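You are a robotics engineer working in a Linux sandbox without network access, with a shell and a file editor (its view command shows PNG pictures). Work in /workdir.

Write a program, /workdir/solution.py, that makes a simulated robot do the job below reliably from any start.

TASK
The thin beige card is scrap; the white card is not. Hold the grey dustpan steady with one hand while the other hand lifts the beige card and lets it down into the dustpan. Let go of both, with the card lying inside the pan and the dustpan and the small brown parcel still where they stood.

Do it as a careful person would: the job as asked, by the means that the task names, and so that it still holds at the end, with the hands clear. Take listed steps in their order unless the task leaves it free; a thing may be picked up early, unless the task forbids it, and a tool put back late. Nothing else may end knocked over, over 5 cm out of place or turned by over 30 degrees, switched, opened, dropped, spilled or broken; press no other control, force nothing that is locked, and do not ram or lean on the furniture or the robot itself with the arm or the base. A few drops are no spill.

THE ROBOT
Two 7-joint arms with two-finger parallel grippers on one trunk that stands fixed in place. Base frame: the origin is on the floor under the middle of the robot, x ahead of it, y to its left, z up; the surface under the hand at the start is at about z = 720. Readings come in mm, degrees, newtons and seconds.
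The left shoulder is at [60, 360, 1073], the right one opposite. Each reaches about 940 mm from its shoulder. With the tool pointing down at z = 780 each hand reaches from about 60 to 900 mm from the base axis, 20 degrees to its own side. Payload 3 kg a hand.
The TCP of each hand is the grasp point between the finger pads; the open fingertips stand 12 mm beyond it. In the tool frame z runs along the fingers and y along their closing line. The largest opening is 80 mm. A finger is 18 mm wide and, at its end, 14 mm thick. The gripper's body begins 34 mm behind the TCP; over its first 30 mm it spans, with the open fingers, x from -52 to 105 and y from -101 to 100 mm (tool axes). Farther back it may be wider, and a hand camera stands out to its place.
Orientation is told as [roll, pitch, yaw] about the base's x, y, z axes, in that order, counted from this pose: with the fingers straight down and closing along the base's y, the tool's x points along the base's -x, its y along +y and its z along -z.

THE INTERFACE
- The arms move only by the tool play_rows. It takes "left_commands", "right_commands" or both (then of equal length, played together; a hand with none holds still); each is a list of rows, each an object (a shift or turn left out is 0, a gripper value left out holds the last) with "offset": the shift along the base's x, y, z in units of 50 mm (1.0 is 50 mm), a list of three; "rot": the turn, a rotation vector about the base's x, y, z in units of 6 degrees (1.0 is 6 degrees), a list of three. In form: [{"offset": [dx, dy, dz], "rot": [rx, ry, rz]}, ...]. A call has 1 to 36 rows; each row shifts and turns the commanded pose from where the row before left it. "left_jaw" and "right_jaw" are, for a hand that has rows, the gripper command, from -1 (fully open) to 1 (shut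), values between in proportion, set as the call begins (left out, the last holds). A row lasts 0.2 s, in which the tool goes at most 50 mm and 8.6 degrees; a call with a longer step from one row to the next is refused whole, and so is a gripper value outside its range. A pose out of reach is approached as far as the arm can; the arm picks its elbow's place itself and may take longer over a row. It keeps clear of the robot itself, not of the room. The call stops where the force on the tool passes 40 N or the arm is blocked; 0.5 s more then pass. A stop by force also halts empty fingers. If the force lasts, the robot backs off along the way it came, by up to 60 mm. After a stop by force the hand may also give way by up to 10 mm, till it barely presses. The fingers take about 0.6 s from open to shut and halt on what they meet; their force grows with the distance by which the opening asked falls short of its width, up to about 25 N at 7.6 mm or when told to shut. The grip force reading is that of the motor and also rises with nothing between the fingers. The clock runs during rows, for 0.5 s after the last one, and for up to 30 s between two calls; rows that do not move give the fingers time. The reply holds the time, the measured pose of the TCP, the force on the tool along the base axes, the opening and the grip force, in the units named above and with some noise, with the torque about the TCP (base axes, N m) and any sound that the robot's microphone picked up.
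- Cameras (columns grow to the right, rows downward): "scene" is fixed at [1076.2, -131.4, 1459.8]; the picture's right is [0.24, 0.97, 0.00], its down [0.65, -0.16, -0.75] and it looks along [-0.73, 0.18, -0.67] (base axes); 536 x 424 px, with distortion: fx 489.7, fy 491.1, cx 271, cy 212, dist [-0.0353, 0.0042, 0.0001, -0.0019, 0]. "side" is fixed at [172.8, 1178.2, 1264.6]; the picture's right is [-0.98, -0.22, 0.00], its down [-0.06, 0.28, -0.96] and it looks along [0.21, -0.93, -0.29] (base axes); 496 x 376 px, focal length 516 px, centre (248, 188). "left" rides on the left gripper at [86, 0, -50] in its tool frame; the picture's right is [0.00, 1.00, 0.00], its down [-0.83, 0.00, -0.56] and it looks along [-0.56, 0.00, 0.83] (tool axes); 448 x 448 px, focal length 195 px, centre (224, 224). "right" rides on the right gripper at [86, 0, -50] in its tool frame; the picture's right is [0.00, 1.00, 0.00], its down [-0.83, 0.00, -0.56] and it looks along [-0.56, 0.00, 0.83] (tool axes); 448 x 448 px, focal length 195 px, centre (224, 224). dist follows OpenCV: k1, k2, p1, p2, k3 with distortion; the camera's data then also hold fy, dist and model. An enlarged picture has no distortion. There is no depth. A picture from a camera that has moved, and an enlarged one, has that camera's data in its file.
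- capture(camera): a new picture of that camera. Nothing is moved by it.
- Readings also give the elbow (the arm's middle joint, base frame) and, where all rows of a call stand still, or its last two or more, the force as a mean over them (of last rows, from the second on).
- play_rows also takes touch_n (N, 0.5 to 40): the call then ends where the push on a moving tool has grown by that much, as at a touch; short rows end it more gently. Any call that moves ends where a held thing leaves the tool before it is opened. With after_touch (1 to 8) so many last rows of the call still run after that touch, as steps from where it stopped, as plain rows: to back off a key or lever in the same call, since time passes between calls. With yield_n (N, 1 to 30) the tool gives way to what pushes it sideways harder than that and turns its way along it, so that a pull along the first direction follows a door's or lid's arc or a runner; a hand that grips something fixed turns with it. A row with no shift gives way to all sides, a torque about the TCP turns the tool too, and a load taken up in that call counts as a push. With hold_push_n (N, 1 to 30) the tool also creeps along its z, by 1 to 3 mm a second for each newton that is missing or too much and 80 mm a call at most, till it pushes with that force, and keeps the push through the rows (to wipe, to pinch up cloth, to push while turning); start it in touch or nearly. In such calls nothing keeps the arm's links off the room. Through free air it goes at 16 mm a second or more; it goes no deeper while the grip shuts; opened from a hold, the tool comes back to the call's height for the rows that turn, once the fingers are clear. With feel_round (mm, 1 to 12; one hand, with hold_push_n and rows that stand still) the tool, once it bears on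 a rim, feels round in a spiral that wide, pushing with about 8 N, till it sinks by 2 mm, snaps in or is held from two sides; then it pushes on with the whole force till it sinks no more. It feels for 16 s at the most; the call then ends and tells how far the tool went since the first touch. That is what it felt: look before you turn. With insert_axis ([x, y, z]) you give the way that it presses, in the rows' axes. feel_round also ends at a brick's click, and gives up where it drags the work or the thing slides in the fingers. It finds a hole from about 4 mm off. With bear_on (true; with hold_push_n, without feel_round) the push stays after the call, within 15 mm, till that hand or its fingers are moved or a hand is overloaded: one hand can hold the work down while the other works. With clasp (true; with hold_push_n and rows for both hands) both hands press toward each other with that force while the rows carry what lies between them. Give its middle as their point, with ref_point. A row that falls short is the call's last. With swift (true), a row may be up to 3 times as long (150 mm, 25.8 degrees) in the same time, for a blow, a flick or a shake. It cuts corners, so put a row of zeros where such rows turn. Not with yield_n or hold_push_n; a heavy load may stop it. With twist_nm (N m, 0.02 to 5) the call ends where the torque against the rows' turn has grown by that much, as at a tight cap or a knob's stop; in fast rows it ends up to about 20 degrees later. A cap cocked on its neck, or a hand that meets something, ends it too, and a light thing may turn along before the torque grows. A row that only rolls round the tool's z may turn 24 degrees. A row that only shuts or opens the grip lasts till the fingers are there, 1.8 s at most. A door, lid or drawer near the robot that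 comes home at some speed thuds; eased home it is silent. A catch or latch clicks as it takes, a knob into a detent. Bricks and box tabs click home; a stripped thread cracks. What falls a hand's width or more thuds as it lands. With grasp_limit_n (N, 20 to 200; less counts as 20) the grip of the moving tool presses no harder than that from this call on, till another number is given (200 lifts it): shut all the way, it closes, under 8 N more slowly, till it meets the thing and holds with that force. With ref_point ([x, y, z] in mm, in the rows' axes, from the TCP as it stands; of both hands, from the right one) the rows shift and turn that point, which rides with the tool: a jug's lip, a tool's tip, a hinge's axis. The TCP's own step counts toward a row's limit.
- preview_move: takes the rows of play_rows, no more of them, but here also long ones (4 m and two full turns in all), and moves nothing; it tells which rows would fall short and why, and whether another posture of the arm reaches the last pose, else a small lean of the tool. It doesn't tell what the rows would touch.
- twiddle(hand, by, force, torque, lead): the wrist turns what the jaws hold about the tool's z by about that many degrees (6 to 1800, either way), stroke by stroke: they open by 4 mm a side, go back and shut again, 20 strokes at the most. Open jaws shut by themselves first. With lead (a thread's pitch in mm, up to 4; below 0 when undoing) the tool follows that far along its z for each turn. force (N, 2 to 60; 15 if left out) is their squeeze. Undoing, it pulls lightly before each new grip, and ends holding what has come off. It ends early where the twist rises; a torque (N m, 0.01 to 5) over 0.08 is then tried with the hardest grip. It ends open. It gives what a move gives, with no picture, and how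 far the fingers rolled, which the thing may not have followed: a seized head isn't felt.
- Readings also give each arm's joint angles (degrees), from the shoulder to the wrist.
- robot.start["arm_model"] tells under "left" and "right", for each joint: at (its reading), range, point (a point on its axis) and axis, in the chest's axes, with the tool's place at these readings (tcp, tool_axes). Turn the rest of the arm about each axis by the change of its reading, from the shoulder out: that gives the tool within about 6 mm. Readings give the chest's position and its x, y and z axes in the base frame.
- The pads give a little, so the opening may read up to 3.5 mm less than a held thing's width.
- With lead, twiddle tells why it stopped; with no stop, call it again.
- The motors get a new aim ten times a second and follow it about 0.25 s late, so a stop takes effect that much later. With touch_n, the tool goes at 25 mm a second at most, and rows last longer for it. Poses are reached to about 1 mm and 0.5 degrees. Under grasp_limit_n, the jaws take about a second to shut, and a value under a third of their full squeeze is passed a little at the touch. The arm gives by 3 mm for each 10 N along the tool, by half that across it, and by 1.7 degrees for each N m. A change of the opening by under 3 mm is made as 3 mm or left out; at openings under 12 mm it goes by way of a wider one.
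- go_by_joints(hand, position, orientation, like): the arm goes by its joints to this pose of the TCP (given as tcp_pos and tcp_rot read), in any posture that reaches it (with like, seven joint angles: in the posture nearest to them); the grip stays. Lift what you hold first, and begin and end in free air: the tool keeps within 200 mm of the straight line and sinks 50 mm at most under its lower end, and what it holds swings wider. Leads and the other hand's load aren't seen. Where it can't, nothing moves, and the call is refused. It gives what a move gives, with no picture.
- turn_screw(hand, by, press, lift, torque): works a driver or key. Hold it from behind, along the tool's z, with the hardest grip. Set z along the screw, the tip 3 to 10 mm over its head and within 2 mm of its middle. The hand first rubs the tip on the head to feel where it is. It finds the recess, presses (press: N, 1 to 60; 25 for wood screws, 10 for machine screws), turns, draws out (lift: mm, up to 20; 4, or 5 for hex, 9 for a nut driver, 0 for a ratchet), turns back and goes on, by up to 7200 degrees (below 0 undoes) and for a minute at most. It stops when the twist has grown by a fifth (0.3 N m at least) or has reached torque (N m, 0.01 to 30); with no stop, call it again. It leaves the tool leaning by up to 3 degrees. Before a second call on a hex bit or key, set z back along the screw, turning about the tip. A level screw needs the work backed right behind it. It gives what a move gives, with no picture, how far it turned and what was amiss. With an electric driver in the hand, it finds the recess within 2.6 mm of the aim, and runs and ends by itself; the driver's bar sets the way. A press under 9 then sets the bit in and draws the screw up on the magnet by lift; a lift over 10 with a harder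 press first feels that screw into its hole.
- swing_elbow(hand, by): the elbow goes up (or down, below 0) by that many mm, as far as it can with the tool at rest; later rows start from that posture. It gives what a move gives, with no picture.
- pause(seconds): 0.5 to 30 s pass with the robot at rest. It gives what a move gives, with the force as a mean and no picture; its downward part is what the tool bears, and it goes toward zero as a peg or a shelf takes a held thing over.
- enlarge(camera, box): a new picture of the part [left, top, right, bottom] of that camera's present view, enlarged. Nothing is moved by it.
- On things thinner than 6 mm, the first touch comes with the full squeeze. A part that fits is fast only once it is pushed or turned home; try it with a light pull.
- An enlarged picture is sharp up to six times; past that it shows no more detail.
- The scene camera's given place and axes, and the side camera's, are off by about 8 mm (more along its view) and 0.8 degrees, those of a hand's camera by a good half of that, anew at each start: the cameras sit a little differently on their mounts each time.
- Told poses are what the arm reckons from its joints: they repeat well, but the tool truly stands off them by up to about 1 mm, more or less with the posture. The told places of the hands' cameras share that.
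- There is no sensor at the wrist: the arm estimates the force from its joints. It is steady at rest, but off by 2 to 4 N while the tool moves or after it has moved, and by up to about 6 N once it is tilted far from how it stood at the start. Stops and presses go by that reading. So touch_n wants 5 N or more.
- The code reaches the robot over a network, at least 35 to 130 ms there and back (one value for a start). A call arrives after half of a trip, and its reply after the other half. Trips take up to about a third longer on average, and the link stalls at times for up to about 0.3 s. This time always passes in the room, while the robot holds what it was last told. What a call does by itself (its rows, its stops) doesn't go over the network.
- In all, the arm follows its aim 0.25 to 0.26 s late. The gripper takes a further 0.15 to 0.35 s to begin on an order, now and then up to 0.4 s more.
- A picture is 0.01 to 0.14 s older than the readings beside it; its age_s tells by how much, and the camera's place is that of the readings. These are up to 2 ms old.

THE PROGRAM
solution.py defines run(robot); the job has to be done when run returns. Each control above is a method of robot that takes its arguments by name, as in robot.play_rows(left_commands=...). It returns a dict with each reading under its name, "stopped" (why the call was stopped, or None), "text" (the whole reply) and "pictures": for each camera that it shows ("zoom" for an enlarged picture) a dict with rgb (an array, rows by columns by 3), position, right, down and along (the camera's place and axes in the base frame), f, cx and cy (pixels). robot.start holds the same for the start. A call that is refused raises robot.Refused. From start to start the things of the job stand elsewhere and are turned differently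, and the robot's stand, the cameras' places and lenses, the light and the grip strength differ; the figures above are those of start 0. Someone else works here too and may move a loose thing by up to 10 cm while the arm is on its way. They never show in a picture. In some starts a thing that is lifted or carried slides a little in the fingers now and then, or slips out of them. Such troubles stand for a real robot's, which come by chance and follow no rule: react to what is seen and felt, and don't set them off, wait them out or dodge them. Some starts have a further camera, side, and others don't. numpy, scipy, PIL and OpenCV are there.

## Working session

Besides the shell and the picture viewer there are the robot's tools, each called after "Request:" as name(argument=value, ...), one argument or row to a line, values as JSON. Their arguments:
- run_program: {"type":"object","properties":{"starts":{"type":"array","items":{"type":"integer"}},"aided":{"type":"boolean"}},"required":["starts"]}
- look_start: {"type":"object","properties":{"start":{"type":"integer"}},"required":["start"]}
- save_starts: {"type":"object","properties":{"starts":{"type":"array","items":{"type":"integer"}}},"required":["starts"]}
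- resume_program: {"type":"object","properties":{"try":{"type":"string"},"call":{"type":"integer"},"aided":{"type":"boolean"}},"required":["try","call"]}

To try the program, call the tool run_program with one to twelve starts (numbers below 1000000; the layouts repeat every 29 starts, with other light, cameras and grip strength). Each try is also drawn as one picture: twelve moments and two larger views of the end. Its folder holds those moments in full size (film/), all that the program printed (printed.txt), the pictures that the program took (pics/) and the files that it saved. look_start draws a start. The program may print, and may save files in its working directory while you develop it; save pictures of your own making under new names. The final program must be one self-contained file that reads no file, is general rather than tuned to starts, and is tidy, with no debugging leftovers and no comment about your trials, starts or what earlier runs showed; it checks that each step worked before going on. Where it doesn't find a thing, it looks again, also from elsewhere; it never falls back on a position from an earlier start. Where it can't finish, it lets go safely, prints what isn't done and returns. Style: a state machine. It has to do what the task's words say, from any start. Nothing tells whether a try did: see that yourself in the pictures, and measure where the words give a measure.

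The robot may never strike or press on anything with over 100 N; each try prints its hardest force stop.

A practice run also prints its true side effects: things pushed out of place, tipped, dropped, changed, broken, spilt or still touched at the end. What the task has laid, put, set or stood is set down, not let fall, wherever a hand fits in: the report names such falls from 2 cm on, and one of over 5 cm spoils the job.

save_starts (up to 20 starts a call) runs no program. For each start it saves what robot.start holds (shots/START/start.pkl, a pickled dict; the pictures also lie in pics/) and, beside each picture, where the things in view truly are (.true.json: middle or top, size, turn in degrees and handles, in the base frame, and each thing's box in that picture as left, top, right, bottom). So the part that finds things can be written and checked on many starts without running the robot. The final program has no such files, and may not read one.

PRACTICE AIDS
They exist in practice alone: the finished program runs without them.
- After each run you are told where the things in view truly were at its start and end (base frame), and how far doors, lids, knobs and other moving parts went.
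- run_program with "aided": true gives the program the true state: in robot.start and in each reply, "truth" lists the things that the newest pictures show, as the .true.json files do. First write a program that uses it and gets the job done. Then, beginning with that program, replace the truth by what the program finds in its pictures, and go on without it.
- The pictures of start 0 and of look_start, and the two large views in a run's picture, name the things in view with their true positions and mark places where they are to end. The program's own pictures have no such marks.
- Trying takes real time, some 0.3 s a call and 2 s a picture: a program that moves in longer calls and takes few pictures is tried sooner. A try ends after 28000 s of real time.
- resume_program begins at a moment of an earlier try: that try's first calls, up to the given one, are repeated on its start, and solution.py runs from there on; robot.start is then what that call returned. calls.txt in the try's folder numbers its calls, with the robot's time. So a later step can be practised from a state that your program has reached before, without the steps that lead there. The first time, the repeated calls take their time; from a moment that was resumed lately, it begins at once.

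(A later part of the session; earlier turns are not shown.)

```bash
cd /workdir && ls && wc -l src/*.py && cat build.sh lg.sh dry.sh && ls runs | tail -20
```

```text
build.sh
diag.py
dry.sh
e1.py
e2.py
e3.py
e4.py
e5.py
e6.py
fake.py
geo.py
kin.py
lg.sh
lib0.py
mont.py
mounts.pkl
off.py
pics
plan3.py
plan4.py
plan_test.py
plan_test2.py
runs
sheet.py
shots
shots.py
solution.py
src
src_v1
start0
summ.py
v1.py
v2.py
v3.py
v4.py
v5.py
v6.py
v7.py
v8.py
v9.py
vis.py
viz
   89 src/a_head.py
  153 src/b_kin.py
  182 src/c_hands.py
  248 src/d_see.py
   51 src/d_truth.py
  163 src/e_work.py
  316 src/f_job.py
    3 src/x_dev.py
   39 src/x_prev.py
 1244 total
cat src/a_head.py src/b_kin.py src/c_hands.py src/x_dev.py src/d_see.py src/e_work.py src/f_job.py > solution.py
for d in "$@"; do echo "== $d"; sed 's/np.float64//g; s/  */ /g; s/\.0\b//g' $d/log.txt | grep -v "${SKIP:-^T pan}" | cut -c1-${W:-190}; tail -1 $d/printed.txt 2>/dev/null; done
export OMP_NUM_THREADS=1; python3 fake.py $1 > /tmp/f1.txt 2>&1 & python3 fake.py $2 > /tmp/f2.txt 2>&1; wait; cat /tmp/f1.txt /tmp/f2.txt | sed 's/  */ /g; s/\. / /g; s/\.\]/]/g' | cut -c1-200
009_start17
009_start18
009_start21
009_start22
009_start28
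009_start32
010_start28
011_start29
011_start35
011_start36
011_start37
011_start40
011_start43
011_start44
011_start50
011_start51
011_start57
012_start59
012_start65
012_start68
```

```bash
cd /workdir && cat src/a_head.py src/b_kin.py src/c_hands.py src/x_dev.py
```

```text
"""Hold the dustpan with the right hand while the left hand lays the beige card in it.

Lengths are in mm and angles in degrees, in the robot's base frame.
"""
import collections
import itertools

import cv2
import numpy as np
from scipy.optimize import least_squares
from scipy.spatial.transform import Rotation

UP = np.array([0.0, 0.0, 1.0])
DOWN = np.diag([-1.0, 1.0, -1.0])                       # tool axes, fingers straight down
LEVEL = np.array([[0.0, 0, 1], [1, 0, 0], [0, 1, 0]])   # fingers ahead, closing vertically
FINGERTIP = 12.0                                        # from the TCP to the fingers' ends
FINGER_HALF_WIDTH = 9.0
FULL_OPENING = 80.0

TABLE_Z = 720.0
# The things, each in its own frame, with the origin under its middle.
CARD_HALF = np.array([37.5, 60.0])
PARCEL_HALF = np.array([75.0, 100.0])
PARCEL_HEIGHT, TAPE_HALF_WIDTH = 100.0, 24.0
PAN_BACK, PAN_LIP, PAN_FRONT = -43.0, 125.5, 171.0      # x runs from the handle to the lip
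PAN_SIDE, PAN_WALL, PAN_FLOOR = 120.5, 49.0, 3.0
PAN_MIDDLE = [(PAN_BACK + PAN_LIP) / 2, 0.0, PAN_FLOOR + 1]     # of its floor
HANDLE_END, HANDLE_RADIUS = -171.0, 11.0


def handle_height(x):
    """Height of the handle's axis over the table."""
    return 49.0 - 0.09 * (x + 118.0)


def wall_height(x):
    """Height of a side wall's rim over the table."""
    return min(PAN_WALL, PAN_WALL - 0.285 * (x - 10.0))


# ---------------------------------------------------------------- geometry

def turn(axis, degrees):
    return Rotation.from_euler(axis, degrees, degrees=True).as_matrix()


def heading(degrees):
    return np.array([np.cos(np.radians(degrees)), np.sin(np.radians(degrees)), 0.0])


def wrap(degrees, period=360.0):
    return (degrees + period / 2) % period - period / 2


def aimed(direction, pitch):
    """Tool axes with the fingers pitched down along a direction, one above the other."""
    return turn("z", direction) @ turn("y", pitch) @ LEVEL


def to_world(place, points):
    """Points of a thing's frame in the base frame; place is (x, y, z, yaw)."""
    return np.asarray(points, float) @ turn("z", place[3]).T + place[:3]


def to_local(place, points):
    return (np.asarray(points, float) - place[:3]) @ turn("z", place[3])


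def rectangle(half):
    return np.array([[-1, -1, 0], [1, -1, 0], [1, 1, 0], [-1, 1, 0]]) * np.append(half, 0)


def outside(place, half, points):
    """How far points lie outside a rectangle, seen from above; negative within it."""
    over = np.abs(to_local(place, points)[..., :2]) - half
    return np.linalg.norm(np.maximum(over, 0), axis=-1) + np.minimum(over.max(axis=-1), 0)


def apart(place, other, radius=60.0):
    """How far two places of a thing differ, at most, within a radius of its middle."""
    turned = np.radians(abs(wrap(place[3] - other[3])))
    return np.linalg.norm(place[:3] - other[:3]) + radius * turned


def floor_margin(pan, points, front=PAN_LIP):
    """How far the outermost of the points lies inside the pan's floor."""
    x, y, _ = to_local(pan, points).T
    return min(x.min() - PAN_BACK, front - x.max(), PAN_SIDE - np.abs(y).max())


# ---------------------------------------------------------------- arms and clearance

# Balls (x, y, z, radius) that cover the gripper and its camera, in tool axes.
HAND_BALLS = np.array(
    [[0, y, -66, 32] for y in (-70, -35, 0, 35, 70)]
    + [[0, y, -48, 14] for y in (-87, 87)]
    + [[0, y, -125, 36] for y in (-50, 50)]
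    + [[0, 0, z, 50] for z in (-135, -190, -240)]
    + [[-32, 0, -56, 22], [55, 0, -72, 20], [88, 0, -56, 24]], float)
FINGER_BALLS = np.array([[0, y, z, 12] for y in (-47, 47) for z in (0, -22)], float)


class Arm:
    """Kinematics of one arm, for many postures at a time."""

    def __init__(self, start, hand):
        model = start["arm_model"][hand]
        chest, axes = np.array(start["chest position"]), np.array(start["chest axes"])
        self.mirror = -1 if hand == "left" else 1
        self.zero = np.array(model["at"])
        self.low, self.high = np.array(model["range"]).T
        self.points = np.array(model["point"]) @ axes + chest
        self.axes = np.array(model["axis"]) @ axes
        self.axes /= np.linalg.norm(self.axes, axis=1, keepdims=True)
        self.cross = [np.cross(np.eye(3), axis) for axis in self.axes]
        self.tcp = np.array(model["tcp"]) @ axes + chest
        self.tool = Rotation.from_matrix((np.array(model["tool_axes"]) @ axes).T).as_matrix()

    def forward(self, joints):
        """TCP, tool axes, joint points and joint axes."""
        angles = np.radians(joints - self.zero)[:, :, None, None]
        rot, shift = np.tile(np.eye(3), (len(joints), 1, 1)), np.zeros((len(joints), 3))
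        points, axes = [], []
        for i, (point, cross) in enumerate(zip(self.points, self.cross)):
            points.append(rot @ point + shift)
            axes.append(rot @ self.axes[i])
            rot = rot @ (np.eye(3) + np.sin(angles[:, i]) * cross
                         + (1 - np.cos(angles[:, i])) * (cross @ cross))
            shift = points[-1] - rot @ point
        return rot @ self.tcp + shift, rot @ self.tool, np.stack(points, 1), np.stack(axes, 1)

    def follow(self, joints, positions, rotations):
        """Joints after a short step of the tool, by the least motion, and the miss in mm."""
        for _ in range(3):
            tcp, tool, points, axes = self.forward(joints)
            twist = Rotation.from_matrix(rotations @ tool.transpose(0, 2, 1)).as_rotvec()
            error = np.hstack([(positions - tcp) / 300, twist])
            jacobian = np.concatenate([np.cross(axes, tcp[:, None] - points) / 300, axes], 2)
            free = np.ones(joints.shape + (1,))
            for _ in range(2):
                part = jacobian * free
                square = part.transpose(0, 2, 1) @ part + 1e-3 * np.eye(6)
                step = np.degrees(part @ np.linalg.solve(square, error[..., None]))[..., 0]
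                free[(joints + step < self.low + 3) | (joints + step > self.high - 3)] = 0
            joints = np.clip(joints + np.clip(step, -20, 20), self.low + 3, self.high - 3)
        return joints, 300 * np.linalg.norm(error, axis=1)

    def slack(self, joints):
        return np.minimum(joints - self.low, self.high - joints).min(axis=1)

    def balls(self, joints):
        """Balls that cover the arm: its upper part, its forearm and hand, and its fingers."""
        tcp, tool, points, axes = self.forward(joints)
        shoulder, upper, elbow, wrist = (points[:, i] for i in (0, 2, 3, 4))
        fore = axes[:, 4] * np.sign(np.sum(axes[:, 4] * (elbow - wrist), 1, keepdims=True))

        def group(balls):
            return np.stack([np.c_[centre, np.full(len(joints), r)] for centre, r in balls], 1)

        def carried(balls):
            return group([(tcp + tool @ ball[:3], ball[3]) for ball in balls])

        trunk = group([(shoulder - UP * d, r) for d, r in ((100, 62), (190, 66), (280, 78))]
                      + [(shoulder + axes[:, 1] * d, 62) for d in (-55, 55)]
                      + [(shoulder + (upper - shoulder) * k, 62) for k in (0.35, 0.6, 0.85)])
        forearm = group([(elbow + axes[:, 3] * d, 60) for d in (-55, 55)]
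                        + [(wrist + fore * d, 58) for d in (310, 250)]
                        + [(wrist + fore * d + axes[:, 5] * s * self.mirror, r) for d, s, r in
                           ((195, 35, 50), (135, 75, 38), (70, 80, 40), (0, 70, 48), (0, 5, 52))])
        return trunk, np.concatenate([forearm, carried(HAND_BALLS)], 1), carried(FINGER_BALLS)


def ball_gap(some, others):
    """Least distance between two sets of balls, for each posture."""
    a, b = some[..., :, None, :], others[..., None, :, :]
    gaps = np.linalg.norm(a[..., :3] - b[..., :3], axis=-1) - a[..., 3] - b[..., 3]
    return gaps.min(axis=(-1, -2))


def block(place, low, high):
    """An obstacle: a box between two corners, in a thing's frame."""
    low, high = np.array(low, float), np.array(high, float)
    return to_world(place, (low + high) / 2), turn("z", place[3]), (high - low) / 2


def block_gap(balls, blocks):
    least = np.full(len(balls), np.inf)
    for centre, axes, half in blocks:
        over = np.abs((balls[..., :3] - centre) @ axes) - half
        distance = np.linalg.norm(np.maximum(over, 0), axis=-1) + np.minimum(over.max(-1), 0)
        least = np.minimum(least, (distance - balls[..., 3]).min(axis=1))
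    return least


def pan_blocks(pan):
    blocks = [block(pan, [PAN_BACK - 2, -PAN_SIDE, 0], [PAN_BACK + 8, PAN_SIDE, PAN_WALL]),
              block(pan, [HANDLE_END, -HANDLE_RADIUS, 30], [PAN_BACK, HANDLE_RADIUS, 64])]
    for side, x in itertools.product((-PAN_SIDE, PAN_SIDE), (10, 50, 90, 130)):
        blocks.append(block(pan, [PAN_BACK, side - 2, 0], [x + 40, side + 2, wall_height(x)]))
    return blocks


def parcel_block(parcel):
    return block(parcel, [*-PARCEL_HALF, 0], [*PARCEL_HALF, PARCEL_HEIGHT + 1])


def card_block(card):
    return block(card, [*-CARD_HALF, -1], [*CARD_HALF, 1])


def steps_between(start, end, stride, swing):
    """How many steps lead from pose to pose, and the whole turn as a rotation vector."""
    twist = Rotation.from_matrix(end[1] @ start[1].T).as_rotvec(degrees=True)
    count = max(np.linalg.norm(end[0] - start[0]) / stride, np.linalg.norm(twist) / swing, 1)
    return int(np.ceil(count)), twist


def rows_between(start, poses, stride, swing):
    """Rows that go straight from pose to pose, by at most stride mm and swing degrees each."""
    rows = []
    for pose in poses:
        count, twist = steps_between(start, pose, stride, swing)
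        rows += [{"offset": ((pose[0] - start[0]) / count / 50).tolist(),
                  "rot": (twist / count / 6).tolist()}] * count
        start = pose
    return rows


def rehearse(arm, joints, routes):
    """Yield the joints and misses, step by step, along routes of equally many poses."""
    joints = np.broadcast_to(joints, (len(routes), 7))
    poses = list(zip(*arm.forward(joints)[:2]))
    for goals in zip(*routes):
        counts, twists = zip(*(steps_between(a, b, 35, 10) for a, b in zip(poses, goals)))
        p0, r0 = (np.array(part) for part in zip(*poses))
        p1 = np.array([goal[0] for goal in goals])
        for share in np.linspace(0, 1, max(counts) + 1)[1:]:
            turned = Rotation.from_rotvec(np.array(twists) * share, degrees=True).as_matrix()
            joints, miss = arm.follow(joints, p0 + (p1 - p0) * share, turned @ r0)
            yield joints, miss
        poses = goals


# ---------------------------------------------------------------- moving

STILL = {"offset": [0.0, 0.0, 0.0]}
UNSAFE = 1000.0             # the cost of a way that may touch something
ORIGIN = np.zeros(4)
PLATFORM = block(ORIGIN, [-200, -500, 660], [165, 500, 740])
TABLE = block(ORIGIN, [230, -2000, 0], [2000, 2000, TABLE_Z])
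LOW_CLUTTER = block(ORIGIN, [230, -2000, 0], [2000, 2000, TABLE_Z + 35])
TALL_CLUTTER = block(ORIGIN, [750, -2000, 0], [2000, 2000, TABLE_Z + 230])

# A rehearsed way to a piece of work, and the arm's postures at the poses of that work.
Way = collections.namedtuple("Way", "option cost vias work postures")


def yaw_and_tilt(rotation):
    """Split tool axes into a yaw and a tilt that is counted in the yawed frame."""
    x, y, z, w = Rotation.from_matrix(rotation @ DOWN).as_quat()
    yaw = wrap(2 * np.degrees(np.arctan2(z, w)))
    return yaw, Rotation.from_matrix(turn("z", -yaw) @ rotation @ DOWN).as_rotvec()


def detours(start, goal, count, dice):
    """Pairs of poses to pass between two poses: plain ways first, then scattered ones."""
    (yaw0, tilt0), (yaw1, tilt1) = yaw_and_tilt(start[1]), yaw_and_tilt(goal[1])
    short = wrap(yaw1 - yaw0)
    for i in range(count):
        sweep = short - 360 * np.sign(short) if i % 2 and abs(short) > 70 else short
        if i < 4:
            shares = turns = np.array([0.33, 0.67])
            shifts, upright = np.outer([1, 1], UP * (70 if i > 1 else 0)), 1.0
        else:
            shares = dice.uniform([0.0, 0.55], [0.45, 1.0])
            turns = np.sort(np.clip(shares + dice.normal(0, 0.2, 2), 0, 1))
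            shifts = dice.normal([30, 0, 45], [50, 60, 45], (2, 3))
            upright = dice.choice([1.0, 0.6])
        yield [(start[0] + (goal[0] - start[0]) * share + shift,
                turn("z", yaw0 + sweep * t)
                @ Rotation.from_rotvec((tilt0 + (tilt1 - tilt0) * t) * upright).as_matrix() @ DOWN)
               for share, t, shift in zip(shares, turns, shifts)]


class Trouble(Exception):
    """A step did not work; the state machine decides what comes next."""


class NoWay(Trouble):
    """No clear way was found, and nothing has moved."""


class Hands:
    """The robot's two hands: readings, moves, and the search for clear ways."""

    def __init__(self, robot):
        self.robot = robot
        self.readings = dict(robot.start)
        self.arms = {hand: Arm(robot.start, hand) for hand in ("left", "right")}
        self.dice = np.random.default_rng(0)

    def read(self, hand, name):
        return np.array(self.readings[f"{hand}_{name}"], float)

    def pose(self, hand):
        return self.read(hand, "tcp_pos"), turn("xyz", self.read(hand, "tcp_rot")) @ DOWN

    def balls(self, hand, joints=None):
        joints = self.read(hand, "joint angles")[None] if joints is None else joints
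        return np.concatenate(self.arms[hand].balls(joints), 1)

    def play(self, hand, rows, opening=None, **options):
        """Play rows, and return why they were stopped, if they were."""
        if opening is not None:
            options[f"{hand}_jaw"] = 1 - 2 * opening / FULL_OPENING
        for first in range(0, len(rows), 36):
            try:
                reply = self.robot.play_rows(**{f"{hand}_commands": rows[first:first + 36]},
                                             **options)
            except self.robot.Refused as refusal:
                raise Trouble(f"a move was refused: {refusal}") from refusal
            self.readings.update(reply)
            if reply["stopped"]:
                return reply["stopped"]
        return None

    def move(self, hand, poses, stride=35.0, swing=7.0, **options):
        return self.play(hand, rows_between(self.pose(hand), poses, stride, swing), **options)

    def reach(self, hand, poses, within=4.0, **options):
        """Move through free air, and make sure of having arrived."""
        stopped = self.move(hand, poses, **options)
        if not stopped and not self.is_at(hand, poses[-1], within):
            stopped = self.move(hand, poses[-1:], stride=10.0, swing=3.0)
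        if stopped or not self.is_at(hand, poses[-1], within):
            raise Trouble(f"the {hand} hand did not arrive ({stopped or 'it fell short'})")

    def is_at(self, hand, pose, within):
        position, rotation = self.pose(hand)
        angle = np.degrees(Rotation.from_matrix(rotation @ pose[1].T).magnitude())
        return np.linalg.norm(position - pose[0]) < within and angle < 0.6 * within

    def shift(self, hand, offset, **options):
        position, rotation = self.pose(hand)
        return self.move(hand, [(position + offset, rotation)], **options)

    def grip(self, hand, opening, **options):
        """Set the fingers, wait for them, and return their opening and force."""
        self.play(hand, [STILL] * 6, opening, **options)
        return float(self.read(hand, "width")), float(self.read(hand, "grip_force"))

    def judge(self, hand, joints, routes, blocks, other, load=None, in_air=True):
        """The cost of each route, and the posture at its end."""
        arm, cost = self.arms[hand], np.zeros(len(routes))
        blocks = [PLATFORM, TALL_CLUTTER, *blocks]
        last = joints
        for joints, miss in rehearse(arm, joints, routes):
            trunk, forearm, fingers = arm.balls(joints)
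            moving = np.concatenate([forearm, fingers], 1)
            if load is not None and in_air:
                tcp, tool = arm.forward(joints)[:2]
                centres = tcp[:, None] + load @ tool.transpose(0, 2, 1)
                moving = np.concatenate([moving, np.insert(centres, 3, 5.0, axis=2)], 1)
                cost += 0.002 * np.maximum(0, 380 - centres[..., 0].mean(1))
            gaps = [(block_gap(moving if in_air else forearm, blocks), 2.0, 30.0),
                    (ball_gap(trunk, moving[:, 7:]), 5.0, 35.0),
                    (arm.slack(joints), 0.0, 12.0),
                    (100 - np.abs(joints[:, [0, 2]]).max(axis=1), -np.inf, 40.0)]
            if other is not None:
                gaps.append((ball_gap(moving, other), 8.0, 70.0))
            for gap, least, wanted in gaps:
                cost += np.maximum(0, 1 - gap / wanted) ** 2 + UNSAFE * (gap < least)
            cost += 0.004 * np.linalg.norm(joints - last, axis=1) + UNSAFE * (miss > 12)
            last = joints
        return cost, joints

    def ways(self, hand, works, blocks, tries, load=None, joints=None, alone=False):
        """The cheapest of so many ways to each piece of work, which is a list of poses."""
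        arm = self.arms[hand]
        joints = self.read(hand, "joint angles") if joints is None else joints
        other = None if alone else self.balls("left" if hand == "right" else "right")
        start = [part[0] for part in arm.forward(joints[None])[:2]]
        options = [(i, vias) for i, work in enumerate(works)
                   for vias in detours(start, work[0], tries, self.dice)]
        cost, posture = self.judge(hand, joints, [vias + works[i][:1] for i, vias in options],
                                   blocks + [LOW_CLUTTER], other, load)
        postures = [posture]
        for k in range(1, len(works[0])):
            more, posture = self.judge(hand, posture, [works[i][k:k + 1] for i, _ in options],
                                       blocks + [TABLE], other, in_air=False)
            cost += more + 16 * np.maximum(0, 1 - arm.slack(posture) / 10) ** 2
            postures.append(posture)
        best = tries * np.arange(len(works)) + cost.reshape(-1, tries).argmin(axis=1)
        return [Way(i, cost[n], options[n][1], works[i], np.array(postures)[:, n])
                for i, n in enumerate(best)]

    def in_reach(self, hand, poses):
        """Whether the robot's own preview finds every pose in reach."""
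        rows = rows_between(self.pose(hand), poses, 120.0, 30.0)[:36]
        try:
            text = self.robot.preview_move(**{f"{hand}_commands": rows})["text"]
            if "fall short" in text: log("  PREVIEW", len(rows), text)
            return "fall short" not in text
        except self.robot.Refused:
            return False

    def choose(self, hand, works, blocks, load=None, extra=lambda way: 0.0):
        """The best clear way to one of the pieces of work, or None."""
        for effort in (1, 4) if works else ():
            tries = effort * int(np.clip(480 // len(works), 10, 60))
            ways = [way for way in self.ways(hand, works, blocks, tries, load) if way.cost < UNSAFE]
            for way in sorted(ways, key=lambda way: way.cost + extra(way)):
                log("way", hand, way.option, round(way.cost, 1), round(extra(way), 1), way.postures[-1])
                if self.in_reach(hand, way.vias + way.work):
                    return way
        return None

    def travel(self, hand, works, blocks, load=None, extra=lambda way: 0.0, **options):
        """Go to the first pose of the best piece of work, and return its index."""
        way = self.choose(hand, works, blocks, load, extra)
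        if way is None:
            raise NoWay(f"there is no clear way for the {hand} hand")
        self.reach(hand, way.vias + way.work[:1], **options)
        return way.option
_log=open('log.txt','w',buffering=1)
np.set_printoptions(precision=1,suppress=True,linewidth=200)
def log(*a): print(*a,file=_log)
```

```bash
cd /workdir && cat src/e_work.py
```

```text
# ---------------------------------------------------------------- the pieces of work

def overhead(x, y, z, yaw, tilt=0.0):
    return np.array([x, y, z], float), turn("z", yaw) @ turn("y", tilt) @ DOWN


# Poses to look from; the hand is turned differently from one to the next.
LOOKOUTS = {"left": [overhead(390, 250, 1080, 0, 15), overhead(450, 240, 1060, -90),
                     overhead(470, 330, 1130, 0, 25), overhead(470, 60, 1080, -60)],
            "right": [overhead(400, -300, 1080, 0, 15), overhead(450, -370, 1060, 90),
                      overhead(480, -380, 1140, 0, 25), overhead(470, -230, 1120, 60)]}

SLIDE_OPENING = 32.0        # between the two fingertips that slide the card
SLIDE_SPOT = 20.0           # they press this far beyond the card's middle
PINCH_PITCH = 15.0
RIM_DEPTH, FIRM_DEPTH = 12.0, 22.0      # of the card between the fingers, to turn and to carry it
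RIM_GAP, FIRM_GAP = 1.5, 3.0            # between the lower finger and the parcel
BALANCE = 11.0              # the card's middle stays this far inside the parcel's edge
SETTLING = 2.5              # when let go, it may settle this much further in
LAY_PITCH = 70.0
LAY_SLIP = 10.0             # the card's far side slips ahead as the card comes down
LAY_GAP = 4.0               # under the card's edge when the fingers begin to open
# Letting the card down: the opening, the card's slope, and where it rests on the lower finger.
LAY_STAGES = ((24.0, 61, 25), (52.0, 50, 27), (FULL_OPENING, 27, 25))
LAY_RETREAT = 18.0

# Where the fingers cross the card's near side, their angle to it, and how far they go.
Grasp = collections.namedtuple("Grasp", "along skew depth")
Hold = collections.namedtuple("Hold", "spot axes opening width cost")
Turn = collections.namedtuple("Turn", "rim goal poses cost")
Lay = collections.namedtuple("Lay", "foot direction cost")


def holds():
    """Ways to hold the pan, in its own frame: by the handle, or else by a side wall."""
    for (x, lean), side in itertools.product(
            ((-105, -15), (-105, 0), (-135, -15), (-135, 0), (-135, 15), (-135, 28), (-115, 22)),
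            (0, 180)):
        axes = turn("y", -lean) @ turn("z", side) @ DOWN
        yield Hold([x, 0, handle_height(x)], axes, 70.0, 2 * HANDLE_RADIUS, side / 90)
    for y, lean in itertools.product((-PAN_SIDE, PAN_SIDE), (35, 45)):
        yield Hold([100, y, 23], turn("y", lean) @ DOWN, 36.0, 2.0, 25.0)


def holding(pan, hold):
    """Poses over the hold and at it."""
    position, rotation = to_world(pan, hold.spot), turn("z", pan[3]) @ hold.axes
    return [(position + UP * 55, rotation), (position, rotation)]


def sliding(card, shift, lean, side):
    """Poses to press two fingertips on the card, shift it, and leave it."""
    rotation = turn("z", card[3]) @ turn("y", lean) @ turn("z", side) @ DOWN
    corner = FINGER_HALF_WIDTH * np.sign(lean) * turn("z", card[3]) @ turn("y", lean)[:, 0]
    first = to_world(card, [SLIDE_SPOT, 0, 0.5]) - FINGERTIP * rotation[:, 2] - corner
    return [(position, rotation)
            for position in (first + UP * 60, first, first + shift, first + shift + UP * 60)]


def lower_fingertip(card, grasp):
    """Points across the lower finger's end as it comes up under the card."""
    direction = card[3] + grasp.skew
    middle = to_world(card, [-CARD_HALF[0], grasp.along, 0]) + grasp.depth * heading(direction)
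    return middle + np.outer(np.linspace(-1, 1, 7), FINGER_HALF_WIDTH * heading(direction + 90))


def deepest(card, parcel, along, skew, gap, most):
    """The deepest grasp at this spot that keeps the lower finger a gap from the parcel."""
    for depth in np.arange(most, 0.0, -0.5):
        grasp = Grasp(along, skew, depth)
        if outside(parcel, PARCEL_HALF, lower_fingertip(card, grasp)).min() >= gap:
            break
    return grasp


def firm_grasp(card, parcel):
    """A square, deep grasp near the middle of the card's side, if it overhangs enough."""
    grasps = [deepest(card, parcel, along, 0.0, FIRM_GAP, FIRM_DEPTH)
              for along in np.arange(-28.0, 29.0, 4.0)]
    best = max(grasps, key=lambda grasp: grasp.depth - 0.12 * abs(grasp.along))
    return best if best.depth >= FIRM_DEPTH - 4 else None


def pinching(card, grasp):
    """Poses above the card, before it, and round it; the lower finger will tip it up."""
    direction, pitch = card[3] + grasp.skew, np.radians(PINCH_PITCH)
    ahead, rotation = heading(direction), aimed(direction, PINCH_PITCH)
    tip = lower_fingertip(card, grasp).mean(axis=0)
    length = ((to_world(card, rectangle(CARD_HALF)) - tip) @ ahead).max()
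    rise = min(length * np.sin(pitch), 25.0) + 1.5
    position = tip + rotation @ [0, rise / np.cos(pitch), -FINGERTIP]
    above = position - 60 * heading(direction + 90) - 30 * ahead + UP * 100
    return [(above, aimed(direction, PINCH_PITCH + 30)),
            (position - (grasp.depth + 16) * ahead, rotation), (position, rotation)]


def lifting(card, grasp):
    """Poses from the pinch up and away from the parcel."""
    position, rotation = pinching(card, grasp)[-1]
    return [(position + shift, rotation) for shift in (0, UP * 25, UP * 70 - 50 * heading(90))]


def turns(card, parcel):
    """Ways to take the card by its rim and turn it out over the edge for a firm grasp."""
    rims = [deepest(card, parcel, along, direction - card[3], RIM_GAP, RIM_DEPTH)
            for along, direction in itertools.product((-44, -30), (15, 24, 33, 42))]
    for skew, y in itertools.product((18, 28, 38), (-66, -40)):
        spot = to_world(parcel, [BALANCE - PARCEL_HALF[0], y, 0])
        goal = np.array([spot[0], spot[1], card[2], skew])
        firm = firm_grasp(goal + [SETTLING, 0, 0, 0], parcel)
        for rim in rims if firm else ():
            if (rim.depth >= 4 and abs(rim.skew) < 50
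                    and outside(parcel, PARCEL_HALF, lower_fingertip(goal, rim)).min() >= 4):
                poses = pinching(card, rim) + pinching(goal, rim)[:0:-1] + pinching(goal, firm)[1:]
                yield Turn(rim, goal, poses,
                           0.05 * (abs(rim.skew) + skew) + 0.3 * (RIM_DEPTH - rim.depth))


def held_card(grasp):
    """Points of the firmly held card in tool axes."""
    xs = np.linspace(-CARD_HALF[1], CARD_HALF[1], 4) - grasp.along
    zs = np.linspace(0, 2 * CARD_HALF[0], 3) - grasp.depth + FINGERTIP
    return np.array([[x, 0, z] for x in xs for z in zs])


def leaning(lay, grasp, opening, slope, rest):
    """The pose in which the card stands on its far side and leans on the lower finger.

    rest is the distance of the card's near side from that finger's end.
    """
    rotation = aimed(lay.direction, LAY_PITCH)
    contact = lay.foot + aimed(lay.direction, slope) @ [grasp.along, 0, -2 * CARD_HALF[0]]
    return contact + rotation @ [0, opening / 2, rest - FINGERTIP], rotation


def laying(lay, grasp):
    """Poses over the pan, with the card just over its floor, with it low, and clear of it."""
    position, rotation = leaning(lay, grasp, 0, LAY_PITCH, grasp.depth)
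    low = leaning(lay, grasp, *LAY_STAGES[-1])[0]
    return [(spot, rotation) for spot in (position + UP * 60, position + UP * LAY_GAP, low,
                                          low - LAY_RETREAT * heading(lay.direction))]


def lays(pan, grasp):
    """Places in the pan for the card's far side, with room for the card and the hand."""
    for direction in pan[3] + np.arange(0.0, 360.0, 15.0):
        ahead, across = heading(direction), heading(direction + 90)
        card = np.array([side * CARD_HALF[1] * across - back * ahead
                         for side in (-1, 1) for back in (-LAY_SLIP, 2 * CARD_HALF[0])])
        hand = np.array([(grasp.along + side) * across - 150 * ahead for side in (-30, 30)])
        spots = []
        for x, y in itertools.product(range(-20, 126, 10), range(-100, 101, 10)):
            foot = to_world(pan, [x, y, PAN_FLOOR])
            margin = min(floor_margin(pan, foot + card), floor_margin(pan, foot + hand, 230))
            if margin >= 14:
                spots.append((min(margin, 32), foot))
        picks = {max(range(len(spots)), key=lambda i: 3 * spots[i][0] + spots[i][1] @ heading(d))
                 for d in pan[3] + np.array([0, 180])} if spots else ()
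        for margin, foot in (spots[i] for i in picks):
            yield Lay(foot, direction, 0.25 * (32 - margin))
```

```bash
cd /workdir && cat src/f_job.py
```

```text
# ---------------------------------------------------------------- the job

class Job:
    """The state machine: each state does one step, checks it, and returns the next state."""

    MOST_VISITS = 12        # to any one state
    MOST_TROUBLES = 6

    def __init__(self, robot):
        self.hands, self.eyes = Hands(robot), Eyes(robot)
        self.pan = self.parcel = self.card = None   # where they were seen last
        self.hold = self.grasp = self.lay = None    # how the pan and the card are held and laid
        self.way_out = {"left": [], "right": []}    # poses that lead a hand clear of its work
        self.empty_force = None                     # of the left grip, shut on nothing
        self.missed_at = None                       # where a glance did not see the card
        self.undone = ["the beige card is not in the dustpan"]

    def run(self):
        state, visits = self.survey, collections.Counter()
        while state is not None:
            visits[state] += 1
            if visits[state] > self.MOST_VISITS or visits[self.recover] > self.MOST_TROUBLES:
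                state = self.give_up
            log("STATE", state.__name__, self.hands.readings["t"])
            try:
                state = state()
            except Trouble as trouble:
                print(f"{state.__name__}: {trouble}")
                log("TROUBLE", trouble)
                state = self.recover
        print("Not done: " + "; ".join(self.undone) if self.undone else "Done.")

    # What the states share.

    def blocks(self):
        blocks = [] if self.pan is None else pan_blocks(self.pan)
        blocks += [] if self.parcel is None else [parcel_block(self.parcel)]
        return blocks + ([] if self.card is None or self.grasp else [card_block(self.card)])

    def lookouts(self, hand, first=0):
        """Take the hand to each of its lookouts that it can get to."""
        for lookout in LOOKOUTS[hand][first:] + LOOKOUTS[hand][:first]:
            try:
                self.hands.travel(hand, [[lookout]], self.blocks(), opening=FULL_OPENING)
            except NoWay:
                continue
            yield

    def back_out(self, hand, opening=None):
        poses, self.way_out[hand] = self.way_out[hand], []
        if poses and opening is not None:
            self.hands.grip(hand, opening)
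        if poses:
            self.hands.reach(hand, poses, stride=15.0)

    def card_is_there(self):
        """A last glance before touching; where it has misled, the view from above counts."""
        misled = self.missed_at is not None and apart(self.missed_at, self.card) < 4
        if misled or self.eyes.still_sees("left", CARD, self.card):
            return True
        self.missed_at = self.card
        return False

    def feels_card(self):
        return any(self.hands.grip("left", 0)[1] > 1.08 * self.empty_force for _ in range(2))

    def feels_pan(self):
        width, force = self.hands.grip("right", 0, grasp_limit_n=20)
        return abs(width - self.hold.width) < 5 and force > 5

    def let_go_of_pan(self):
        opening, self.hold = self.hold and self.hold.opening, None
        self.back_out("right", opening)

    # Finding the things, and holding the pan.

    def survey(self):
        if self.card is None:
            places = self.eyes.survey("left", self.lookouts("left"))
            if places is None:
                raise Trouble("the beige card is not found on the parcel")
            self.parcel, self.card = places
            self.empty_force = max(self.hands.grip("left", 0)[1] for _ in range(2))
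            self.hands.grip("left", FULL_OPENING)
        places = self.eyes.survey("right", self.lookouts("right"))
        if places is None:
            raise Trouble("the dustpan is not found")
        self.pan, = places
        return self.hold_pan

    def crowding(self):
        """A function for the cost of the left hand's work beside a posture of the right arm."""
        hands, blocks = self.hands, self.blocks()
        card = np.append(to_world(self.parcel, [BALANCE - PARCEL_HALF[0], -50, PARCEL_HEIGHT]), 35)
        grasp = Grasp(8.0, 0.0, FIRM_DEPTH)
        taking = hands.ways("left", [pinching(card, grasp)], blocks, 40, alone=True)[0]
        options = list(lays(self.pan, grasp))
        ways = hands.ways("left", [laying(lay, grasp) for lay in options], blocks, 12,
                          joints=taking.postures[0], alone=True)
        costs = np.array([way.cost + lay.cost for way, lay in zip(ways, options)])
        at_lay = hands.balls("left", np.array([way.postures[-1] for way in ways]))
        at_parcel = hands.balls("left", taking.postures)

        def cost(joints):
            balls = hands.balls("right", joints[None])
            gaps = np.minimum(ball_gap(balls, at_lay), ball_gap(balls, at_parcel).min())
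            cramped = max(0, 1 - hands.arms["right"].slack(joints[None])[0] / 8)
            return (costs + 100 * np.maximum(0, (60 - gaps) / 50) ** 2).min() + 60 * cramped ** 2
        return cost

    def hold_pan(self):
        """Take hold of the pan, while the left hand's camera watches that it stays."""
        hands, options, crowding = self.hands, list(holds()), self.crowding()
        hold = options[hands.travel(
            "right", [holding(self.pan, hold) for hold in options], self.blocks(),
            extra=lambda way: crowding(way.postures[-1]) + options[way.option].cost)]
        log("hold", hold.spot, yaw_and_tilt(hold.axes))
        over, at = holding(self.pan, hold)
        self.make_sure_of_pan()
        hands.grip("right", hold.opening)
        self.way_out["right"] = [over]
        hands.reach("right", [at], stride=5.0, touch_n=8.0)
        log("crowding", crowding(hands.read("right", "joint angles")), hands.read("right", "joint angles"))
        self.make_sure_of_pan()
        self.hold = hold
        if not self.feels_pan():
            self.let_go_of_pan()
            raise Trouble("the fingers did not close on the dustpan")
        log("grip", hands.read("right", "width"), hands.read("right", "force"))
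        return self.seek_card

    def make_sure_of_pan(self):
        pan = self.eyes.find("left", PAN, self.pan)
        if pan is not None and apart(pan, self.pan) > 15:
            raise Trouble("the dustpan has moved")

    # Bringing the card to where it can be taken, and taking it.

    def seek_card(self):
        """Look for the card from above, on the parcel and in the pan."""
        self.back_out("left", FULL_OPENING)
        if not self.feels_pan():
            self.let_go_of_pan()
            raise Trouble("the dustpan is no longer held")
        for _ in self.lookouts("left", first=1):
            sightings = self.eyes.look("left")
            if sightings:
                self.parcel, self.card = (sighting.place for sighting in sightings)
                log("seen", self.parcel, self.card)
                return self.pinch_card
            if self.sees_card_in_pan():
                return self.check_card
        self.undone.append("it is not seen on the parcel either")
        return self.give_up

    def stroke(self, shift, leans):
        """Shift the card with two fingertips that press just enough."""
        hands = self.hands
        works = [sliding(self.card, shift, *option) for option in itertools.product(leans, (0, 180))]
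        over, (position, rotation), _, _ = works[hands.travel(
            "left", works, self.blocks(), opening=SLIDE_OPENING)]
        self.way_out["left"] = [over]
        hands.reach("left", [(position + UP * 12, rotation)], stride=15.0)
        hands.reach("left", [(position + UP * 3, rotation)], stride=2.0)
        if self.card_is_there():
            hands.play("left", [STILL] * 2)
            free = hands.read("left", "force")[2]
            count = int(np.ceil(np.linalg.norm(shift) / 10))
            rows = rows_between((np.zeros(3), DOWN), [(shift / count, DOWN)], 1.5, 1.0)
            for _ in range(count + 40):
                push = hands.read("left", "force")[2] - free
                log(" push", round(push, 1), round(hands.pose("left")[0][2] - position[2], 1))
                if count == 0 or hands.pose("left")[0][2] < position[2] - 4:
                    break
                if 1.8 <= push <= 4.8:
                    hands.play("left", rows + [STILL] * 2)
                    count -= 1
                else:
                    nudge = {"offset": [0.0, 0.0, np.sign(push - 3) * 0.4 / 50]}
                    hands.play("left", [nudge] + [STILL] * 2)
        self.way_out["left"] = [(hands.pose("left")[0] + UP * 60, rotation)]
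        self.back_out("left")

    def slide_card(self):
        """Slide the card out over the parcel's near edge."""
        x, y, _ = to_local(self.parcel, self.card[:3])
        shift = [BALANCE - PARCEL_HALF[0] - x, np.clip(y, -35, -5) - y, 0]
        self.stroke(turn("z", self.parcel[3]) @ shift, (0, 15, 28))
        return self.seek_card

    def go_round_card(self, grasp):
        """From above the card, bring the open fingers round it; False if it is not seen then."""
        above, before, pinch = pinching(self.card, grasp)
        self.hands.reach("left", [before], stride=25.0)
        self.way_out["left"] = [before, above]
        self.hands.reach("left", [pinch], within=2.0, stride=8.0)
        return self.card_is_there()

    def turn_card(self):
        """Take the card by its rim, turn it further out over the edge, and leave it there."""
        hands, options = self.hands, list(turns(self.card, self.parcel))
        try:
            rim, goal, _, _ = options[hands.travel(
                "left", [option.poses for option in options], self.blocks(),
                extra=lambda way: options[way.option].cost)]
        except NoWay:
            return self.slide_card
        if self.go_round_card(rim):
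            hands.grip("left", 0)
            log("rim", rim, hands.read("left", "grip_force"), self.empty_force, "goal", goal)
            above, (before, rotation), release = pinching(goal, rim)
            self.way_out["left"] = [(before - 10 * rotation[:, 2], rotation), above]
            hands.reach("left", [release], within=2.0, stride=8.0, swing=4.0)
            self.card = goal
        return self.seek_card

    def pinch_card(self):
        """Take the card firmly and lift it, if it overhangs enough for that."""
        hands, grasp = self.hands, firm_grasp(self.card, self.parcel)
        try:
            hands.travel("left", [pinching(self.card, grasp)] if grasp else [], self.blocks())
        except NoWay:
            return self.turn_card
        if not self.go_round_card(grasp):
            return self.seek_card
        felt = self.feels_card()
        log("firm", grasp, felt, hands.read("left", "grip_force"), self.empty_force)
        self.grasp, self.way_out["left"] = grasp, []
        hands.reach("left", lifting(self.card, grasp)[1:], stride=20.0)
        if not felt and self.eyes.still_sees("left", CARD, self.card):
            self.grasp = None
            raise Trouble("the card was not picked up")
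        return self.carry_card

    # Letting the card down into the pan.

    def carry_card(self):
        options = list(lays(self.pan, self.grasp))
        self.lay = options[self.hands.travel(
            "left", [laying(lay, self.grasp) for lay in options], self.blocks(),
            held_card(self.grasp), lambda way: options[way.option].cost)]
        log("lay", to_local(self.pan, self.lay.foot), self.lay.direction, self.hands.read("left", "grip_force"))
        return self.lay_card

    def lay_card(self):
        """Stand the card on its far side, then lower its near side on the lower finger."""
        hands, lay, grasp = self.hands, self.lay, self.grasp
        _, (position, rotation), _, clear = laying(lay, grasp)
        hands.reach("left", [(position + UP * 12, rotation)], stride=15.0)
        stopped = hands.move("left", [(position, rotation)], stride=2.0, touch_n=5.0)
        log("down", stopped)
        self.grasp, self.way_out["left"] = None, [(clear[0] + UP * 110, rotation)]
        for stage in LAY_STAGES:
            hands.grip("left", stage[0])
            hands.reach("left", [leaning(lay, grasp, *stage)], stride=4.0)
        hands.reach("left", [clear], stride=3.0)
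        self.back_out("left")
        return self.check_card if self.sees_card_in_pan() else self.seek_card

    def sees_card_in_pan(self):
        card = self.eyes.find("left", CARD, to_world(self.pan, PAN_MIDDLE))
        if card is None or floor_margin(self.pan, card[None, :3], PAN_FRONT) < 0:
            return False
        self.card = card
        return True

    def check_card(self):
        """If the card is not wholly on the pan's floor, slide it further in."""
        margin = floor_margin(self.pan, to_world(self.card, rectangle(CARD_HALF)))
        log("RESULT margin", margin, self.card)
        if margin > -4:
            self.undone = []
            return self.let_go
        self.undone = ["the beige card is not wholly inside the dustpan"]
        self.stroke(to_world(self.pan, PAN_MIDDLE) - self.card[:3], (-15, 0, 15))
        return self.check_card if self.sees_card_in_pan() else self.seek_card

    def let_go(self):
        """Take both hands clear, and see that the pan and the parcel have stayed."""
        self.back_out("left", FULL_OPENING)
        self.let_go_of_pan()
        for hand, thing, place in (("left", PARCEL, self.parcel), ("right", PAN, self.pan)):
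            if place is not None and not any(self.eyes.still_sees(hand, thing, place)
                                             for _ in self.lookouts(hand, first=1)):
                self.undone.append(f"the {thing.name} is not seen where it stood")
        return None

    # When something has gone wrong.

    def recover(self):
        """Keep a card that is still held; else take the hands clear and look anew."""
        if self.grasp and self.feels_card():
            return self.carry_card
        self.grasp = None
        if self.hold:
            return self.seek_card
        self.let_go_of_pan()
        return self.survey

    def give_up(self):
        """Put a held card back on the parcel, and let go."""
        try:
            if self.grasp:
                poses = lifting(self.card, self.grasp)[::-1]
                self.hands.travel("left", [poses], self.blocks(), held_card(self.grasp))
                self.hands.reach("left", poses[1:], stride=10.0)
                self.way_out["left"] = pinching(self.card, self.grasp)[1::-1]
                self.grasp = None
            self.let_go()
        except Trouble as trouble:
            self.undone.append(f"the hands are not clear, as {trouble}")
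        return None


def run(robot):
    Job(robot).run()
```

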